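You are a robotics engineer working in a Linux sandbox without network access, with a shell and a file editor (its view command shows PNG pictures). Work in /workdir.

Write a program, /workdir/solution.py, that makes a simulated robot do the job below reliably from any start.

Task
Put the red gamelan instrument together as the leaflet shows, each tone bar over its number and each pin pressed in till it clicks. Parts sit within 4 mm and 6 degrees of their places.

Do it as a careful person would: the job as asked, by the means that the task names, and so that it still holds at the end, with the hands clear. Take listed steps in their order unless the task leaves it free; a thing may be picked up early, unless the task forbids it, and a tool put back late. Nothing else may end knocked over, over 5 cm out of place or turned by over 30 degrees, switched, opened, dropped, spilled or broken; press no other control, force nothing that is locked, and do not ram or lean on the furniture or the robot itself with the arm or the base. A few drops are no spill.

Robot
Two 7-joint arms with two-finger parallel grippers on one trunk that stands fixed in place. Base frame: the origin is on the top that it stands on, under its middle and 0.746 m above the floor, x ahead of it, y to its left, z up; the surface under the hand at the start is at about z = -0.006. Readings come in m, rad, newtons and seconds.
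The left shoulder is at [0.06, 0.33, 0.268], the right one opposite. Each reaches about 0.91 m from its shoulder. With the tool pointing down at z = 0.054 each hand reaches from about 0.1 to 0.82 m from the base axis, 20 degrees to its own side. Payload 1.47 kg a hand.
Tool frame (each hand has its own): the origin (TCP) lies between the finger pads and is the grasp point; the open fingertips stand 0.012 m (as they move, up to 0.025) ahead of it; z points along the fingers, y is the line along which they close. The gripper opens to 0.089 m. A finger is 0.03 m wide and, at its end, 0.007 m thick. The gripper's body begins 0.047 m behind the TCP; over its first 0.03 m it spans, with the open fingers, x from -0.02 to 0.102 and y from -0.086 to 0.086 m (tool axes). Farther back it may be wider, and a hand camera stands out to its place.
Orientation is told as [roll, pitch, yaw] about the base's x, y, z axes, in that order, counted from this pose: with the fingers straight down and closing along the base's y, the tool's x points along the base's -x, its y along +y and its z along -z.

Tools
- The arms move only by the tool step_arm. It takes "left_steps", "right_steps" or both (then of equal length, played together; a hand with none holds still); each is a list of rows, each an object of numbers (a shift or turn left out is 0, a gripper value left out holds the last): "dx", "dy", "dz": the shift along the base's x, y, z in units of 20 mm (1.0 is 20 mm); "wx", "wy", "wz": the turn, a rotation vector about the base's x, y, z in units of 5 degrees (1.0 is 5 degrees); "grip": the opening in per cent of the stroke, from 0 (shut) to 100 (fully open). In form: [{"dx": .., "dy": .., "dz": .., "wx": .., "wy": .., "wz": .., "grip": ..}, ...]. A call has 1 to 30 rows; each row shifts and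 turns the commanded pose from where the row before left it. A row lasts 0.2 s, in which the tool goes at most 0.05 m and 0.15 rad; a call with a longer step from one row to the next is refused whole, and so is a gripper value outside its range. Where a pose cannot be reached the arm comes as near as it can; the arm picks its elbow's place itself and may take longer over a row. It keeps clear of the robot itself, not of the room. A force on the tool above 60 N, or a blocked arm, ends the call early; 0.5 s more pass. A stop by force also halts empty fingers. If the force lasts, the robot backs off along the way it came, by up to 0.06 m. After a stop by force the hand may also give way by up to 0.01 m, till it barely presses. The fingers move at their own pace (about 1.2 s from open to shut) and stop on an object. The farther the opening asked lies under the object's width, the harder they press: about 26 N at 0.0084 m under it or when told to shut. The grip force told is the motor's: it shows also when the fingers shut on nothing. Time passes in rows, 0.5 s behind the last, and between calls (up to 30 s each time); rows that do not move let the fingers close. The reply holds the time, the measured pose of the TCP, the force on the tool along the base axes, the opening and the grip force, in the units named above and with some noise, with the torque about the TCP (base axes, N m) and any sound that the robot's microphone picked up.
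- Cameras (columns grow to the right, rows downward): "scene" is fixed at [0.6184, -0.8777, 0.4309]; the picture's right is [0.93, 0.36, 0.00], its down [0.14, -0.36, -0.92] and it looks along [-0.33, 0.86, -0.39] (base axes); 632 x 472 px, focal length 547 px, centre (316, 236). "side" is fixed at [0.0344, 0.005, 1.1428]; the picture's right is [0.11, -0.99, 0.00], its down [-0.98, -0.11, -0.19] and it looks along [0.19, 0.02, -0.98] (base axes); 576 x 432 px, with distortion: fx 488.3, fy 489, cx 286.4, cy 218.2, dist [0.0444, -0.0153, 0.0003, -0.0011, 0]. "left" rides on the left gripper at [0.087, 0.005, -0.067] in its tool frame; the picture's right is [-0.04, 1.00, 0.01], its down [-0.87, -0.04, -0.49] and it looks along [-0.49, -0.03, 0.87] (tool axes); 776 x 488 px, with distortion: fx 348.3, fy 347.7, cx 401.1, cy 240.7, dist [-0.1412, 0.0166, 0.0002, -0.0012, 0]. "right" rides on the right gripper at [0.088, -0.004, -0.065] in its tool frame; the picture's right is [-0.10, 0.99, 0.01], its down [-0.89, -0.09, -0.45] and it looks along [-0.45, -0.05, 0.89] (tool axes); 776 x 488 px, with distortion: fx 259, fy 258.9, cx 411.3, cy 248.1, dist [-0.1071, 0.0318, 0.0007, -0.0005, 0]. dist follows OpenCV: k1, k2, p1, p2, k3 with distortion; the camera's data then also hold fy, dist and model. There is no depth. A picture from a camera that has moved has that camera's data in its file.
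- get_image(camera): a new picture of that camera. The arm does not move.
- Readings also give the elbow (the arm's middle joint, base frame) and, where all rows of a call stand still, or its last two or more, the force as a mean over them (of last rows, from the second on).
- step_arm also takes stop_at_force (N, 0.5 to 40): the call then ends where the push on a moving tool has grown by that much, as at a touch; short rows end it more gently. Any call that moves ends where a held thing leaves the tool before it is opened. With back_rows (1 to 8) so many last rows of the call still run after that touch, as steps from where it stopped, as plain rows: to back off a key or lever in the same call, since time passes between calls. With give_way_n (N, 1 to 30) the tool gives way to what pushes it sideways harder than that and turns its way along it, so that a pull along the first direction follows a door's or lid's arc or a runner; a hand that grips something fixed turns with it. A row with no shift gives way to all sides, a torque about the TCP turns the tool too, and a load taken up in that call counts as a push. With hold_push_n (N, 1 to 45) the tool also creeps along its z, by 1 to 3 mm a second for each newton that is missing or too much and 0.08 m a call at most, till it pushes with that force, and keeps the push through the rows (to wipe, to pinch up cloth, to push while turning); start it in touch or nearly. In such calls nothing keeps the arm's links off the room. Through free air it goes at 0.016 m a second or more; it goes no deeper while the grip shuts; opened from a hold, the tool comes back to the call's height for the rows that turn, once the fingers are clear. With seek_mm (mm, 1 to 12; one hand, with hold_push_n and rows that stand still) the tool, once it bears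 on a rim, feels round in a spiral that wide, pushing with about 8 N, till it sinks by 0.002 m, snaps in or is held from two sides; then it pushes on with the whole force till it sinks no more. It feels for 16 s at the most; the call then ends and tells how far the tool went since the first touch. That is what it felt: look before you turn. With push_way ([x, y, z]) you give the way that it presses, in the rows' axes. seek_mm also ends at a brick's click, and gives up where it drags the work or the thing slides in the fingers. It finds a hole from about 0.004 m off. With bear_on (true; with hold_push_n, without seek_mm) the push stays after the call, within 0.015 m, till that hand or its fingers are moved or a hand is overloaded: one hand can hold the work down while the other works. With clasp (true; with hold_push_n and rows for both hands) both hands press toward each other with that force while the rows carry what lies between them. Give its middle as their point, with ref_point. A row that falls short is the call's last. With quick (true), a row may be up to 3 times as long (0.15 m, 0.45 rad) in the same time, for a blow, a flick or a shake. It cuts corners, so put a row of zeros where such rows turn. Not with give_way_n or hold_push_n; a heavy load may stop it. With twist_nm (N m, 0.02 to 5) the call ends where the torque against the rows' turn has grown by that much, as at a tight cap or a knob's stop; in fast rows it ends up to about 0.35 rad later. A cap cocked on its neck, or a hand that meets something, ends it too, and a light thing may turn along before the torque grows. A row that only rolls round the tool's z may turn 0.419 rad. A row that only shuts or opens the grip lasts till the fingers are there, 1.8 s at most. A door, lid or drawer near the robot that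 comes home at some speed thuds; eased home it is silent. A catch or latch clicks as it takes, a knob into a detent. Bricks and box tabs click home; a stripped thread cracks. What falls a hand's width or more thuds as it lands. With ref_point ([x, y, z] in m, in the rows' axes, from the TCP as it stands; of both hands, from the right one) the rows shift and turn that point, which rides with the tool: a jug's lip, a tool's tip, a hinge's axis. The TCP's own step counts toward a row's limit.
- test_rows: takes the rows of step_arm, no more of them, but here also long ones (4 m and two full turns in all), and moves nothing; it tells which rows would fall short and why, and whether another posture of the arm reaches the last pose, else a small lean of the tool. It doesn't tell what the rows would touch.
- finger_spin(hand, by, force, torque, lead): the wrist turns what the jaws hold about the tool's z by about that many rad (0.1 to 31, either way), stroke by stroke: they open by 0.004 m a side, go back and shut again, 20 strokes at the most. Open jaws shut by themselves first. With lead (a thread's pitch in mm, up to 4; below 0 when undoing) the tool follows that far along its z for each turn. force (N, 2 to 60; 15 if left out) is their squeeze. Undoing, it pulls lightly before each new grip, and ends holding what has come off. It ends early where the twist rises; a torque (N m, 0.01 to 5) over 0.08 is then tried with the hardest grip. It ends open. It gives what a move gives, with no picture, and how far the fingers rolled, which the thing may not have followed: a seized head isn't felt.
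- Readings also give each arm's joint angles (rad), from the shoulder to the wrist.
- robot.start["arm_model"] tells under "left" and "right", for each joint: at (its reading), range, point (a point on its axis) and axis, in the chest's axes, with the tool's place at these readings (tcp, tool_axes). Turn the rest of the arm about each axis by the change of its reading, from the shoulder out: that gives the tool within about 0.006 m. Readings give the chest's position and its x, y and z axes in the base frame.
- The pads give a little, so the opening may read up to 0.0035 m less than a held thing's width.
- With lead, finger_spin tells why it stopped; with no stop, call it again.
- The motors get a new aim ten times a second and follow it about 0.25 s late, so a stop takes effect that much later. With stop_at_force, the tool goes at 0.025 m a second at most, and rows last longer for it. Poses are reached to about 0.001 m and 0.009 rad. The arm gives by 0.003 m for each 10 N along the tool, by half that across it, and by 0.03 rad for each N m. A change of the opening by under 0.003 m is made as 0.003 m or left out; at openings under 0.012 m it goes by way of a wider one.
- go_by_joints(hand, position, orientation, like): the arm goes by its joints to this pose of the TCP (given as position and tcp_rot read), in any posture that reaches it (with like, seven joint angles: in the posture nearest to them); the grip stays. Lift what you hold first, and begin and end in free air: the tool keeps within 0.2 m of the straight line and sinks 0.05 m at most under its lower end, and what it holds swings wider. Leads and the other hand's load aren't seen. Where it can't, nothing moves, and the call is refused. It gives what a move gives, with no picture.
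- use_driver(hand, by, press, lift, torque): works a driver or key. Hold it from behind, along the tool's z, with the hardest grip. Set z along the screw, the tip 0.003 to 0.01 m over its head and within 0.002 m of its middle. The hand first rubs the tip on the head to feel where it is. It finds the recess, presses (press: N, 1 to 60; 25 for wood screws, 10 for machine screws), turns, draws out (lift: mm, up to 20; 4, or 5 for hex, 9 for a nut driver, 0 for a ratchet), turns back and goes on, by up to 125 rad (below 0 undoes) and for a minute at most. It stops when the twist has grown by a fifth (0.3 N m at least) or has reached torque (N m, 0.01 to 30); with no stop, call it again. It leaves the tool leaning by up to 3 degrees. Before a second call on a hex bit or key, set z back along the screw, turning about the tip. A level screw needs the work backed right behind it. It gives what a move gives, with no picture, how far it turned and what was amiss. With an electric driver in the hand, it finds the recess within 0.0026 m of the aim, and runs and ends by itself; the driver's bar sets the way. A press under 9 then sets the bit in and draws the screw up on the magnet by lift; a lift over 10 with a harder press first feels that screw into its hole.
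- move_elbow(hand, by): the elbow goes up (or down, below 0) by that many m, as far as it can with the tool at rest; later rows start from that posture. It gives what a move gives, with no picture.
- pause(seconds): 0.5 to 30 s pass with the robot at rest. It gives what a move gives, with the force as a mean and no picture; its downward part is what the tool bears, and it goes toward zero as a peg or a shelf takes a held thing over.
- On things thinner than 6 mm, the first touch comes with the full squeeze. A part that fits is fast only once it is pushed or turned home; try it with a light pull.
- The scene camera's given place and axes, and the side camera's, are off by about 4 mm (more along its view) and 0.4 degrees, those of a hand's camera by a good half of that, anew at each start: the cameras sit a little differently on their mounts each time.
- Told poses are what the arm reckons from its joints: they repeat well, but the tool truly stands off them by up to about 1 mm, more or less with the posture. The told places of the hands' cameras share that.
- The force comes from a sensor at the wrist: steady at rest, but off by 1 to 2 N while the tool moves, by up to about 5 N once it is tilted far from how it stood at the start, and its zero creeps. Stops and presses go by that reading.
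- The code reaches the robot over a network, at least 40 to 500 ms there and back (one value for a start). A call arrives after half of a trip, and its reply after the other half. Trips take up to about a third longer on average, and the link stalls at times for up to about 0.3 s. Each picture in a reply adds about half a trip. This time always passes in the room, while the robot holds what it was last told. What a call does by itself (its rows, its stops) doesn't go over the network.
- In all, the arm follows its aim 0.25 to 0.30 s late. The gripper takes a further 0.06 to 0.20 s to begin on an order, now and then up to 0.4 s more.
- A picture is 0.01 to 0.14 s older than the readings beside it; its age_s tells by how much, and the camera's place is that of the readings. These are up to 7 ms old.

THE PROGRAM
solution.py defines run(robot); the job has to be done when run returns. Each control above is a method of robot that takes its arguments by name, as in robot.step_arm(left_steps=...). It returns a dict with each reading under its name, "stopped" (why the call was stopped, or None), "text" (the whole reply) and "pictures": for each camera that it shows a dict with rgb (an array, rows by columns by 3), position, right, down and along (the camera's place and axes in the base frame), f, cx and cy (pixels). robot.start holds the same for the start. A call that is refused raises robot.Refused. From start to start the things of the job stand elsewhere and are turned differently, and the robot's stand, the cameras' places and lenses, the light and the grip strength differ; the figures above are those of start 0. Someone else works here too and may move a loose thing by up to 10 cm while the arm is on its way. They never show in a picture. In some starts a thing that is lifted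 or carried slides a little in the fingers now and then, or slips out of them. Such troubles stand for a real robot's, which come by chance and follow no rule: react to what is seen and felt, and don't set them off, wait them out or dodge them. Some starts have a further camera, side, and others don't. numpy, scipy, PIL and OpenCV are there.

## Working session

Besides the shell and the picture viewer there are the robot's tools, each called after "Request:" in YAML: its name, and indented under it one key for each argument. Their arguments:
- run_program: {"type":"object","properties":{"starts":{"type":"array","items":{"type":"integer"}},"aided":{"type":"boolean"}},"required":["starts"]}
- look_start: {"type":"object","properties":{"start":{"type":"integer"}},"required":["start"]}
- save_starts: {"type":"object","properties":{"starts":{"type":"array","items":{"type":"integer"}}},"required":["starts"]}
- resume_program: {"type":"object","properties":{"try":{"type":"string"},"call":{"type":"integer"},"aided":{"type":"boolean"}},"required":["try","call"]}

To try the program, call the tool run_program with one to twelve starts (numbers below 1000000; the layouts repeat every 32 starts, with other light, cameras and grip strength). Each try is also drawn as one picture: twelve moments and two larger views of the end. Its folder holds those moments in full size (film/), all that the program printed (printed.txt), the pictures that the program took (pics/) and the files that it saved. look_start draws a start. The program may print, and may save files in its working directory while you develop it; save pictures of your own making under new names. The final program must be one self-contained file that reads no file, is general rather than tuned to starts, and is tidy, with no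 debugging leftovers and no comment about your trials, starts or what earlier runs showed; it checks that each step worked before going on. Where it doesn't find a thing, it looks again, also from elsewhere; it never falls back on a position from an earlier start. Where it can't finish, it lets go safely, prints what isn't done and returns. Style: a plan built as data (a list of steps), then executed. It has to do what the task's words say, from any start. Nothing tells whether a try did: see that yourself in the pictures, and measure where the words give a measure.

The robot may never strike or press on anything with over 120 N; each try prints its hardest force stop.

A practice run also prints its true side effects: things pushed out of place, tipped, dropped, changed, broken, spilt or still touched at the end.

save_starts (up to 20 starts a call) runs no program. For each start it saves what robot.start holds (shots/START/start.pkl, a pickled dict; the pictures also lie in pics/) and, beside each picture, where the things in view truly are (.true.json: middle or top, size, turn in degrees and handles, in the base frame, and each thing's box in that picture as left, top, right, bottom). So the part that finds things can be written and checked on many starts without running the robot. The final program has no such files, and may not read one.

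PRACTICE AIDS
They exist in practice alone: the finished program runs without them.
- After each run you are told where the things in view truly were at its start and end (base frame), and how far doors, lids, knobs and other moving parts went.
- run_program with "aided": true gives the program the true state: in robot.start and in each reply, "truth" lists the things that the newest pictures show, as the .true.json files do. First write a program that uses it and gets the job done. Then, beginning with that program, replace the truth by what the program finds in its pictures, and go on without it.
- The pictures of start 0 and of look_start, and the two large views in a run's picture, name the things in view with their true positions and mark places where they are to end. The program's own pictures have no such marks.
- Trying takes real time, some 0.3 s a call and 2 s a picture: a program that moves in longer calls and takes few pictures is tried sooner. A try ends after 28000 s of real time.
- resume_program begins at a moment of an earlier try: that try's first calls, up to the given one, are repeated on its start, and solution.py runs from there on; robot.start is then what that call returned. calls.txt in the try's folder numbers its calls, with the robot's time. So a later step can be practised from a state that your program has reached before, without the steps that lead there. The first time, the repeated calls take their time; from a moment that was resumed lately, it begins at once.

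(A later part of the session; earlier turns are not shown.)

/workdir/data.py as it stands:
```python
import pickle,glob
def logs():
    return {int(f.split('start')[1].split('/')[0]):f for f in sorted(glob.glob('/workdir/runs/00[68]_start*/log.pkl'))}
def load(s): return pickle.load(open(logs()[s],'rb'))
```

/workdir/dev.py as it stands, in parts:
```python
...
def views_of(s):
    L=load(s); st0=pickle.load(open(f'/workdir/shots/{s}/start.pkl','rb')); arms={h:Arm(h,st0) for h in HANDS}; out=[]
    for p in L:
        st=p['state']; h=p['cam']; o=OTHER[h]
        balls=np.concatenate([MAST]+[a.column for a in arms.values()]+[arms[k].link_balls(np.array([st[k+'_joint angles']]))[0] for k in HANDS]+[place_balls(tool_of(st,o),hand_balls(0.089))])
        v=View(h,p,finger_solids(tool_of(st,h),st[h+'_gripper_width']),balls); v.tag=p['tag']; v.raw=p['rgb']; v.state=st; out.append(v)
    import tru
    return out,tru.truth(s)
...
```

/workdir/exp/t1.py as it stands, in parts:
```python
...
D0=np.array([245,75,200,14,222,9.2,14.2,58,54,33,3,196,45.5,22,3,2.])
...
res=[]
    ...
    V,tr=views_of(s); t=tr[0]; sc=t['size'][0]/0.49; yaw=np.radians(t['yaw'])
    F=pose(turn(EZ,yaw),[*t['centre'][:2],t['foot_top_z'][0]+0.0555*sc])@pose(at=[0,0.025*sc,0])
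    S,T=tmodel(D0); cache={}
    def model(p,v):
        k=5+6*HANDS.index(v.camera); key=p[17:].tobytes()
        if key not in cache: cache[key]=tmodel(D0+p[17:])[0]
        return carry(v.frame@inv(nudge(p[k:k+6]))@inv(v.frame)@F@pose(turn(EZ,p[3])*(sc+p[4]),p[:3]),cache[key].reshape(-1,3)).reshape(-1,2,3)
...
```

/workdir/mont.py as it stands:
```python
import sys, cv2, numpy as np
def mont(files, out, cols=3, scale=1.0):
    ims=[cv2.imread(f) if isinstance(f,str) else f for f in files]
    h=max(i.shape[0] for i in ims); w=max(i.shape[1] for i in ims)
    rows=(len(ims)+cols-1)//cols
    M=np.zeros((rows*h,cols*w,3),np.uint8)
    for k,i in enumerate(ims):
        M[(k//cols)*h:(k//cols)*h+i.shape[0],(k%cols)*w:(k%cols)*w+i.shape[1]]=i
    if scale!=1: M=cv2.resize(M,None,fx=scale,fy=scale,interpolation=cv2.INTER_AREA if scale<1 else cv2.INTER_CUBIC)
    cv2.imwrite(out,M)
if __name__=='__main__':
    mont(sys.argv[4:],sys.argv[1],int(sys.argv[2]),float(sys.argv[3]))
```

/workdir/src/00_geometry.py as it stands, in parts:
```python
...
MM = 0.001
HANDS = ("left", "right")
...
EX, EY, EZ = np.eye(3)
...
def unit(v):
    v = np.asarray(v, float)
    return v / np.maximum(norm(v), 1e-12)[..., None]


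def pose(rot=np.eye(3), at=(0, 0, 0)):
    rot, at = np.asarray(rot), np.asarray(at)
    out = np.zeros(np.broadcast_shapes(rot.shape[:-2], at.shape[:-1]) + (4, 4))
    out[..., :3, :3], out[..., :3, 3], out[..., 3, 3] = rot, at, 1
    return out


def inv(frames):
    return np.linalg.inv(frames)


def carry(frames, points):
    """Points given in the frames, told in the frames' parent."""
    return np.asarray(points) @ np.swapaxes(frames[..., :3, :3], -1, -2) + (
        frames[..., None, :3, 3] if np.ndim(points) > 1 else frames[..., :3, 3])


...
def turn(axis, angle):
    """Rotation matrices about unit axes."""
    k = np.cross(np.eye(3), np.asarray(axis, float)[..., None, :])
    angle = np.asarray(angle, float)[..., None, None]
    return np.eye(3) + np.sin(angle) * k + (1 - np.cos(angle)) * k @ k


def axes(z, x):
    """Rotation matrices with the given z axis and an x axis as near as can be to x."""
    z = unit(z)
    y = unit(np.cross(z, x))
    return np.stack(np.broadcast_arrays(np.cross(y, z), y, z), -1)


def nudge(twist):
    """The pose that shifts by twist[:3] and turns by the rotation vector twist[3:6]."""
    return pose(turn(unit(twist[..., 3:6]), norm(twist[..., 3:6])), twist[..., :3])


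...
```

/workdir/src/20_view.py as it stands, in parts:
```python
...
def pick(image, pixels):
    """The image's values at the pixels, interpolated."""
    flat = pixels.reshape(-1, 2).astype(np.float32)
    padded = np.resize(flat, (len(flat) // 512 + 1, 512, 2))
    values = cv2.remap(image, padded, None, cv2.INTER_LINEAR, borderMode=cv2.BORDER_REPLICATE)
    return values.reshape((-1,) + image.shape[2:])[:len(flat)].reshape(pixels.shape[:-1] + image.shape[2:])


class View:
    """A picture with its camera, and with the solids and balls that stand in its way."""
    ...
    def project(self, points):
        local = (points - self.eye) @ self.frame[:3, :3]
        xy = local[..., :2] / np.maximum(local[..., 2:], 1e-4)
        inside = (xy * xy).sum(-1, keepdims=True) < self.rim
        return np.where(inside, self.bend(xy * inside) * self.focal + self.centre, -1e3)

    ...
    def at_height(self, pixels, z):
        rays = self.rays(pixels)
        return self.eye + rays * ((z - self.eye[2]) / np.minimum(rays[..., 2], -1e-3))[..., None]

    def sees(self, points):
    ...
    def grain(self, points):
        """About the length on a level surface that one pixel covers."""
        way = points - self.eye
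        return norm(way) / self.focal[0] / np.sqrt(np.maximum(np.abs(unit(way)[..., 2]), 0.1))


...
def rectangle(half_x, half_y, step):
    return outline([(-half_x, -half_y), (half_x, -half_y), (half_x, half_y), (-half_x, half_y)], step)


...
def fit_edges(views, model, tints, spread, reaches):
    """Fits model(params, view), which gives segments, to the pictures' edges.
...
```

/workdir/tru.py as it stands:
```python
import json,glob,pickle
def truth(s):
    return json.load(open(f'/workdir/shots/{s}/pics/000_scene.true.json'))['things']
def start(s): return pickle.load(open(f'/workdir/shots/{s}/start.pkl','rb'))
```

```bash
cd /workdir && echo $PYTHONPATH; cat > py <<'E'
#!/bin/bash
PYTHONPATH=/workdir:$PYTHONPATH OMP_NUM_THREADS=1 OPENBLAS_NUM_THREADS=1 exec python3 "$@"
E
chmod +x py; ./py exp/t1.py
```

```text
15 0.95 [-0.068 -0.503 -0.137] -0.7 [ 3.4 -1.  -0.5 -1.2  0.9  2.1  0.5  1.2  3.   1.9 -1.7  2. ] 0.9
19 0.96 [-0.556 -0.031 -0.494] -0.14 [ 0.9 -0.5 -2.7  0.7  1.6 -1.4  1.8  1.5 -4.1  0.2 -0.4  1.3] 0.9
26 0.95 [-1.156  0.269  1.142] 0.47 [ 0.8 -0.1 -2.6  4.  -3.5  3.  -1.1  1.6  3.9 -1.3 -0.2  3.5] 0.9
9 0.96 [ 0.558 -0.104  0.038] -0.01 [ 1.9 -1.2  2.6 -1.3  0.8  1.3  2.3  1.  -1.7 -0.1  1.5  1. ] 0.9
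0 0.95 [0.414 0.051 0.329] 0.7 [ 1.   1.8 -0.7 -4.7  3.3  4.1 -0.3  0.3  1.7  0.4 -0.5  5. ] 0.9
10 0.96 [-0.846 -0.533 -0.309] -0.71 [ 1.6 -1.6  2.4  0.3 -0.2 -2.2  0.1  1.1 -0.5 -1.1  6.7 -3.1] 0.9
12 0.97 [-0.558  0.002 -0.263] -0.34 [-1.   0.1  2.9  2.   0.7 -1.7  1.8 -2.2  3.4 -0.7 -3.3 -0.3] 1.2
14 0.96 [ 0.168 -0.578 -0.096] 0.36 [-1.7 -0.7  0.3  2.7  1.  -0.8  0.4  1.6 -5.4  4.5  3.9  3.6] 0.9
17 0.96 [ 0.782 -0.123 -0.548] 1.17 [ 1.8 -0.9  2.2 -1.  -0.9 -4.6  1.3  0.3  0.8  0.5  1.4  1.7] 0.9
18 0.96 [-0.518  0.537 -0.773] -0.31 [ 0.   1.5  0.8  0.3  5.1  2.2  0.8  1.  -3.9  1.2 -7.4 -0.4] 1.0
2 0.97 [-0.61   0.169  0.242] 0.58 [-0.5  0.7 -4.1  1.6 -1.4 -4.4  2.2  1.2 -2.9 -0.7 -0.2  2.9] 0.9
22 0.96 [-0.65  -0.271  0.382] -0.12 [-1.6  1.1 -4.3  3.8  1.1 -1.  -0.9  2.4  1.1 -1.4  1.  -1.4] 0.9
28 0.97 [ 0.472  0.178 -0.11 ] -0.36 [ 0.3  1.5  0.3  0.1  3.8 -3.8  1.1  1.9  3.  -1.4  2.4 -1.6] 0.9
29 0.96 [0.62  0.268 0.526] 0.85 [ 1.7 -0.3 -3.   1.4  3.  -1.7  2.5 -0.8 -0.1 -0.8  0.1  3.9] 0.9
31 0.97 [-0.292 -0.396 -0.243] 0.29 [ 1.4  0.5  2.7 -0.1  5.3  1.8  1.7  0.7  4.   1.5 -0.4  0.5] 0.9
7 0.94 [-0.339 -0.551  0.036] 0.26 [-0.6  2.1 -1.9 -1.5  0.8 -3.3 -0.4  1.1  3.6  2.9  4.5 -3. ] 0.9
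{'hx': 245.24, 'hy': 75.17, 'cx': 199.63, 'cy': 13.77, 'mx': 222.05, 'mhx': 8.98, 'mhy': 14.08, 'pitch': 58.0, 'y1': 53.91, 'y7': 32.91, 'sh': 2.72, 'rx': 196.08, 'ry1': 45.34, 'ry2': 21.66, 'rw': 3.09, 'rz': 3.74} [0.164 0.158 0.098 0.081 0.108 0.11  0.117 0.    0.08  0.069 0.034 0.106 0.043 0.045 0.077 0.086]
```

```bash
cd /workdir && cat >> exp/t1.py <<'E'
E
sed -i 's/^    if s==0.*/    print("   "," ".join(str((fit_edges([v],lambda d,v:model(p,v)+d,T,[2*MM]*3,[2,2])[0]*1e3).round(1)) for v in V if v.tag!="survey"))/' exp/t1.py && sed -i 's/^    t0=time.time(); p,q/    p,q/; s/^    print(s,round.*/    res.append(D0+p[17:])/' exp/t1.py && ./py exp/t1.py | head -8
cat > exp/t2.py <<'E'
from dev import *
import cam
ims=[]
for f in sorted(glob.glob('runs/003_start0/pics/0[01]*_right.png'))[-11:]:
    ims.append(cv2.imread(f)); print(f)
mont(ims,'v/a.png',4,0.5)
E
./py exp/t2.py
```

```text
    [-0.2 -0.1  0.1] [ 0.1 -0.4  0.1] [-0.  -0.4  0. ] [-0.  -0.1  0.2] [-0.  -0.1  1. ] [-0.4  0.7  1. ] [0.2 0.6 0.6] [0.1 0.2 0.2]
    [-0.1 -0.1 -0. ] [-0.1  0.2 -0.2] [-0.1 -0.   0.3] [-0.2 -0.2  0.3] [ 0.4 -0.4 -0. ] [ 0.1 -0.2 -0.3] [ 0.1 -0.3 -0.6] [ 0.2 -0.4 -0.1]
    [-0.5 -0.1  0. ] [-0.2  0.1 -0.1] [-0.2  0.1  0.5] [-0.2  0.3  0.3] [-0.1 -0.4  0.3] [-0.1  0.1  0.7] [ 0.2 -0.1 -0.3] [ 0.5 -0.4 -0.2]
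    [-0.3 -0.3  0.9] [-0.  -0.1  0. ] [-0.  -0.7  0.3] [-0.1 -0.2  0.2] [-0.  -0.1  0.6] [-0.   0.4  0.2] [0.1 0.2 0.1] [ 0.1  0.3 -0.1]
    [-0.   0.  -0.1] [ 0.1  0.8 -0.1] [0.1 0.2 0. ] [0.3 0.2 0.1] [-0.2 -0.3 -0.3] [-0.1 -0.1 -0.1] [-0.2 -0.5 -0.4] [-0.6 -0.5 -0.8]
    [ 0.1  0.1 -0.1] [-0.   0.3 -0. ] [0.1 0.2 0.2] [-0.1 -0.1 -0.1] [-0.2 -0.3  0.4] [-0.  -0.1  0.1] [ 0.1 -0.2  0.1] [ 0.  -0.4  0.3]
    [0.  0.  0.1] [-0.1 -0.4 -0.2] [-0.  0. -0.] [-0.1 -0.1 -0. ] [-0.   0.   0.1] [0.  0.  0.1] [0.  0.2 0. ] [ 0.1 -0.   0.2]
    [-0.3 -0.  -0.2] [-0.1  0.4 -0.2] [-0.1  0.2  0.2] [-0.1  0.1 -0. ] [-0.1 -0.   0.1] [ 0.2 -0.2  0.1] [ 0.4 -0.2  0.1] [ 0.5 -0.6  0.5]
runs/003_start0/pics/000_right.png
runs/003_start0/pics/005_right.png
runs/003_start0/pics/009_right.png
runs/003_start0/pics/012_right.png
runs/003_start0/pics/015_right.png
runs/003_start0/pics/019_right.png
```

View /workdir/v/a.png

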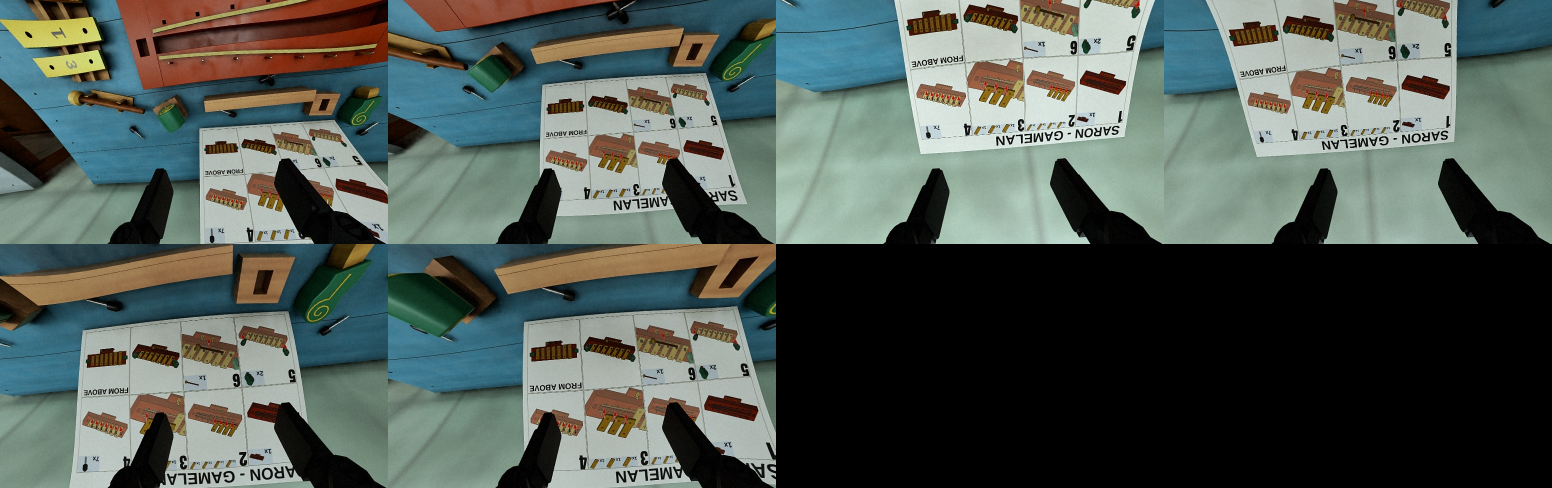

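```bash
cd /workdir && cat > src/30_trough.py <<'E'
# --------------------------------------------------------------------------
# The instrument's shapes at scale 1. The trough's frame lies in the middle of
# its top: x runs from place 1 to place 7, y from the sockets to the posts.
# --------------------------------------------------------------------------

TROUGH_HALF, TROUGH_HEIGHT, ROPE_HEIGHT, MORTISE_X = (0.245, 0.075), 0.0555, 0.004, 0.222
BAR_X = (np.arange(7) - 3) * 0.058
BAR_HOLE_Y = np.linspace(0.054, 0.033, 7)


def trough_edges():
    """The edges on the trough's top, and their tints."""
    pits = [rectangle(0.1997, 0.0138, 0.014)]
    pits += [rectangle(0.009, 0.0141, 0.004) + [x, 0, 0] for x in (-MORTISE_X, MORTISE_X)]
    pits += [rectangle(0.0027, 0.0027, 0.003) + [x, -y, 0] for x, y in zip(BAR_X, BAR_HOLE_Y)]
    rope = rectangle(0.196, 0.0031, 0.014) + [0, 0, 0.0037]
    ropes = [rope + side * (0.0335 - 0.0604 * rope[..., :1]) * EY for side in (1, -1)]
    groups = [(rectangle(*TROUGH_HALF, 0.015), EX), (np.concatenate(pits), -EX), (np.concatenate(ropes), EY)]
    return np.concatenate([g for g, _ in groups]), np.concatenate([np.tile(t, (len(g), 1)) for g, t in groups])


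TROUGH_EDGES, TROUGH_TINTS = trough_edges()


E
cat >> dev.py <<'E'
def quick_cal(V,t):
    sc=t['size'][0]/0.49; yaw=np.radians(t['yaw'])
    F=pose(turn(EZ,yaw),[*t['centre'][:2],t['foot_top_z'][0]+0.0555*sc])@pose(at=[0,0.025*sc,0])
    def model(p,v):
        k=5+6*HANDS.index(v.camera)
        return carry(v.frame@inv(nudge(p[k:k+6]))@inv(v.frame)@F@pose(turn(EZ,p[3])*(sc+p[4]),p[:3]),TROUGH_EDGES)
    m=[2*MM,2*MM,3*MM,.005,.005,.005]
    p,q=fit_edges(V,model,TROUGH_TINTS,[.01,.01,.01,.03,.002]+m+m,[8,6,4,3,2,2])
    for v in V: k=5+6*HANDS.index(v.camera); v.frame=v.frame@nudge(p[k:k+6])
    return F@pose(turn(EZ,p[3]),p[:3]),sc+p[4]
def plane(v,F,sc,xr,yr,res,step=None):
    xs=np.arange(xr[0],xr[1],res); ys=np.arange(yr[1],yr[0],-res)
    X=carry(F,np.stack([*np.meshgrid(xs,ys),np.zeros((len(ys),len(xs)))],-1)*MM*sc); uv=v.project(X).astype(np.float32)
    im=cv2.remap(np.ascontiguousarray(v.raw[...,::-1]),uv[...,0],uv[...,1],cv2.INTER_CUBIC)
    if step:
        for x in np.arange(np.ceil(xr[0]/step)*step,xr[1],step):
            c=int(round((x-xr[0])/res)); im[::5,min(c,im.shape[1]-1)]=255; cv2.putText(im,f'{x:.0f}',(c,10),0,0.35,(0,255,255),1)
        for y in np.arange(np.ceil(yr[0]/step)*step,yr[1],step):
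            r=int(round((yr[1]-y)/res)); im[min(r,im.shape[0]-1),::5]=255; cv2.putText(im,f'{y:.0f}',(0,r),0,0.35,(0,255,255),1)
    return im
E
cat > exp/t2.py <<'E'
from dev import *
import tru
L=pickle.load(open('runs/005_start10/log.pkl','rb')); print([p['tag'] for p in L]); V=[]
for p in L:
    v=View('left',p); v.raw=p['rgb']; v.tag=p['tag']; V.append(v)
tr=tru.truth(10); F,sc=quick_cal(V,tr[0]); print(sc,tr[8:11])
mont([v.raw[...,::-1] for v in V if v.tag!='grip'],'v/a.png',4,0.55)
E
./py exp/t2.py
```

```text
['leaf', 'leaf', 'leaf', 'trough', 'trough', 'trough', 'trough', 'trough', 'trough', 'trough', 'trough', 'scroll', 'scroll', 'scroll', 'scroll', 'grip', 'grip', 'grip', 'grip', 'grip', 'grip', 'grip']
1.0473504436590837 [{'name': 'end scroll', 'centre': [0.558, 0.318, 0.019], 'size': [0.058, 0.042, 0.098], 'yaw': 174.0, 'tilt': 90, 'foot_top_z': [-0.002, 0.04], 'box': [529, 194, 557, 224]}, {'name': 'end scroll', 'centre': [0.501, -0.199, 0.054], 'size': [0.058, 0.042, 0.098], 'yaw': 101.0, 'tilt': 0, 'foot_top_z': [0.005, 0.104], 'box': [419, 239, 458, 305]}, {'name': 'wooden mallet', 'centre': [0.463, -0.471, 0.011], 'size': [0.189, 0.037, 0.037], 'yaw': 3.0, 'tilt': 4, 'foot_top_z': [-0.014, 0.036], 'box': [235, 379, 411, 440]}]
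```

View /workdir/v/a.png

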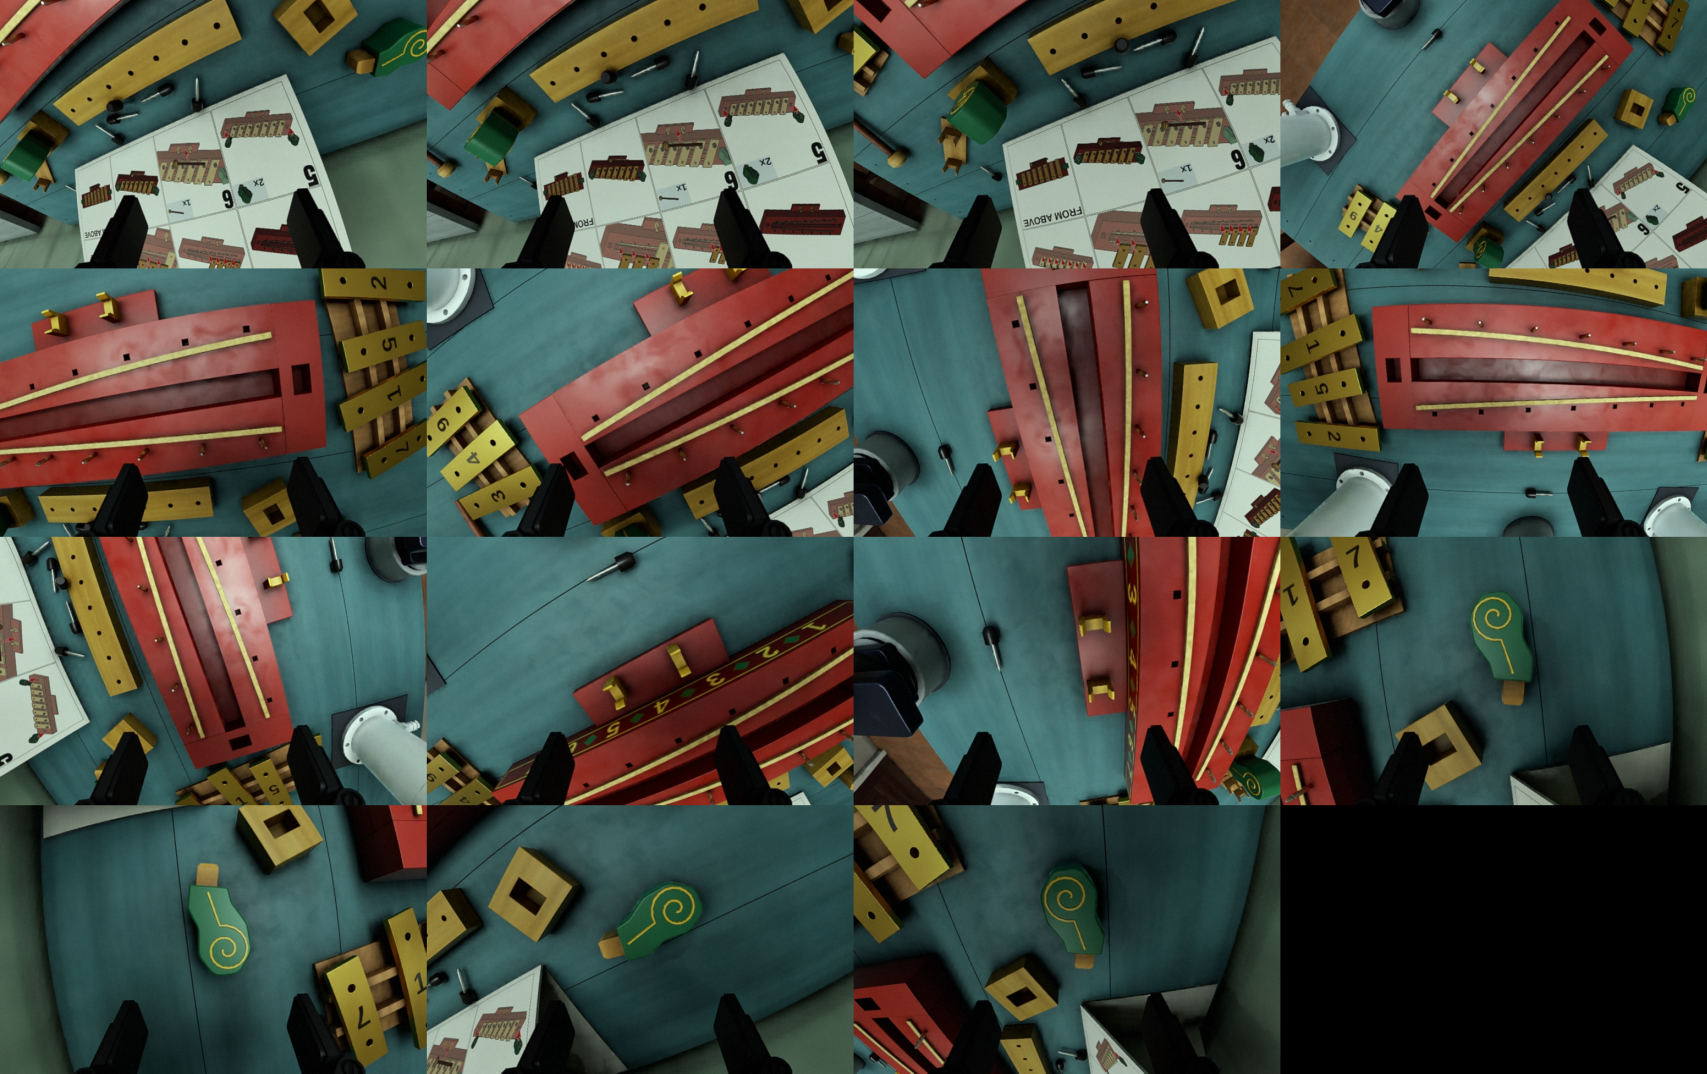

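```bash
cd /workdir && cat >> exp/t2.py <<'E'
tz=F[2,3]-0.0555*sc
S=[v for v in V if v.tag=='scroll']
ims=[plane(v,pose(turn(EZ,np.radians(-6)),[0.558,0.318,tz+0.040*sc]),sc,(-42,42),(-58,56),0.2,10) for v in S]
a=np.concatenate(ims,1)
b=np.concatenate([cv2.resize(cv2.warpAffine(V[2].raw[...,::-1],cv2.getRotationMatrix2D((450,290),180-17,1),(776,488))[235:345,240:660],None,fx=4,fy=4,interpolation=cv2.INTER_CUBIC)],1)
cv2.imwrite('v/a.png',np.concatenate([a,b],0))
E
./py exp/t2.py >/dev/null
```

```text
(no output)
```

View /workdir/v/a.png

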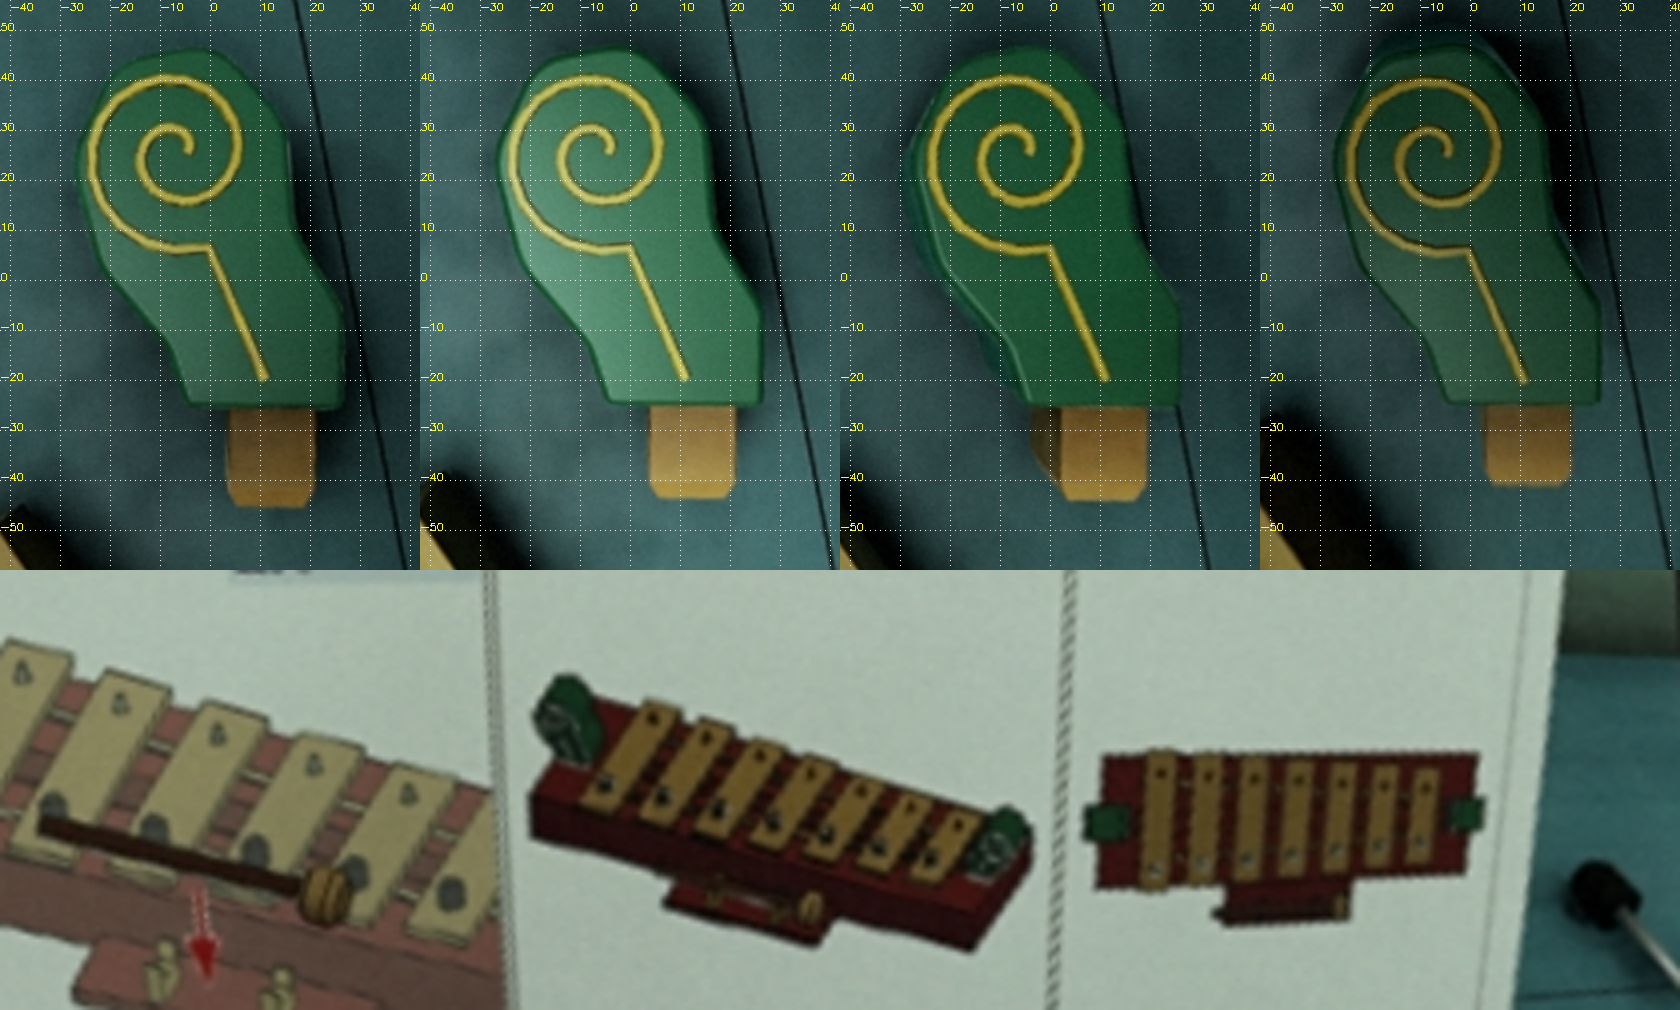

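```bash
cd /workdir && cat > exp/t3.py <<'E'
from dev import *
ims=[]
for s in sorted(logs()):
    V,tr=views_of(s); F,sc=quick_cal(V,tr[0]); G=F@pose(at=[0,0,-0.048*sc])
    X=carry(G,np.stack([*np.meshgrid(np.arange(-230,230,0.75),np.arange(250,55,-0.75)),np.zeros((260,614))],-1)*MM)
    best=np.full(X.shape[:2],-1e9); im=np.zeros(X.shape,np.uint8)
    for v in V:
        d=unit(v.eye-X); sco=np.where(v.sees(X),-3*np.abs(d@F[:3,1])-0.7*np.abs(d@F[:3,0])-np.log(v.grain(X)),-1e9)
        m=sco>best; best[m]=sco[m]; im[m]=pick(v.rgb,v.project(X))[m][:,::-1]
    cv2.putText(im,str(s),(5,20),0,0.7,(255,255,255),2); cv2.rectangle(im,(40,5),(40+41,5+32),(255,255,255),1); ims.append(im)
mont(ims,'v/a.png',3,1)
E
./py exp/t3.py
```

```text
(no output)
```

View /workdir/v/a.png

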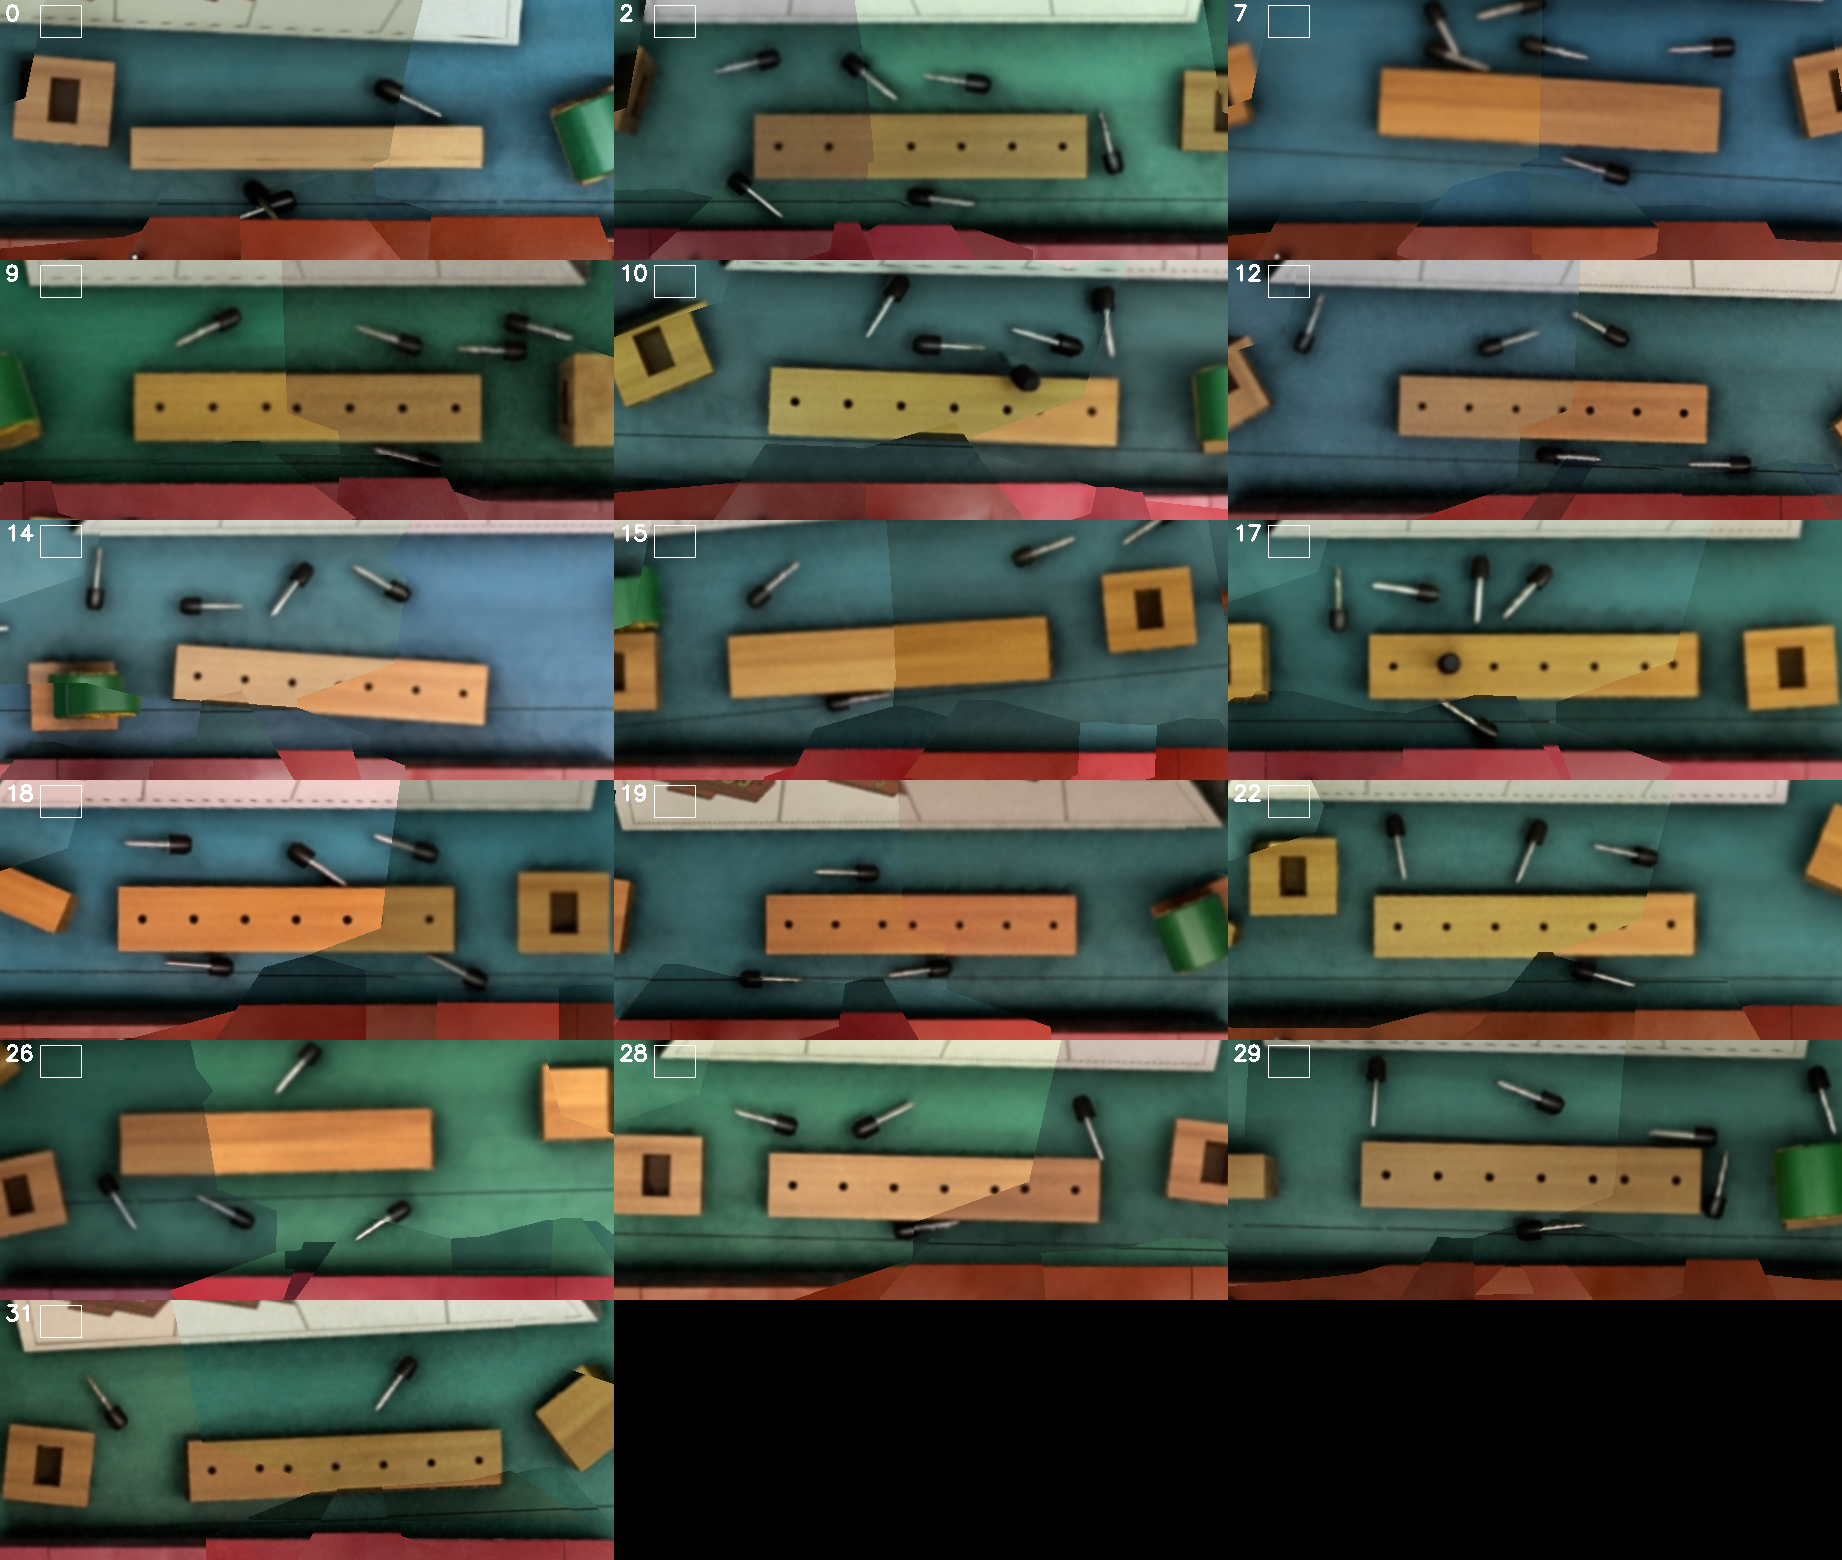

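```bash
cd /workdir && cat > exp/t4.py <<'E'
from dev import *
import tru
L=pickle.load(open('runs/005_start10/log.pkl','rb')); V=[]
for p in L:
    v=View('left',p); v.raw=np.clip(255*(p['rgb']/255.)**0.6,0,255).astype(np.uint8); v.tag=p['tag']; V.append(v)
tr=tru.truth(10); F,sc=quick_cal(V,tr[0]); tz=F[2,3]-0.0555*sc
a=V[10].at_height(np.array([[(992-853)/.55,(635-537)/.55],[(1000-853)/.55,(671-537)/.55]]),tz+0.0075*sc)
P=pose(axes(EZ,a[0]-a[1]),a[0])
row1=[plane(V[k],P,sc,(-48,18),(-15,15),0.125,5) for k in (9,10,6)]
row2=[plane(V[k],F@pose(at=[0,0,z]),sc,(-99,99),(-135,-60),0.375,10) for k,z in ((4,-0.015),(9,-0.015),(10,-0.015))]
row3=[plane(V[k],F@pose(axes(EX,EY),[x,0,0]),sc,(-145,-145+88),(-56,-6),1/6,10) for k,x in ((10,-0.031),(6,0.031),(4,0.031))]
row4=[]
for s in (0,10,14,28,12,22):
    W,tr=views_of(s); F2,s2=quick_cal(W,tr[0]); m=tr[10]; c=np.array(m['centre'])
    v=min([v for v in W if v.sees(c)],key=lambda v:v.grain(c)/unit(v.eye-c)[2]**2); v.raw=np.clip(255*(v.raw/255.)**0.7,0,255).astype(np.uint8)
    row4.append(plane(v,pose(turn(EZ,np.radians(m['yaw'])),c),s2,(-99,99),(-35,35),0.375,10)); print(s,m['tilt'],(c[2]-tr[0]['foot_top_z'][0])/s2)
cv2.imwrite('v/a.png',np.concatenate([np.concatenate(r,1) for r in (row1,row2,row3,row4[:3],row4[3:])],0))
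E
./py exp/t4.py
```

```text
0 0 0.028281873803678324
10 4 0.012396247846871707
14 0 0.028718962315920978
28 4 0.0130052652033594
12 4 0.01289944614661529
22 4 0.012430790974267072
```

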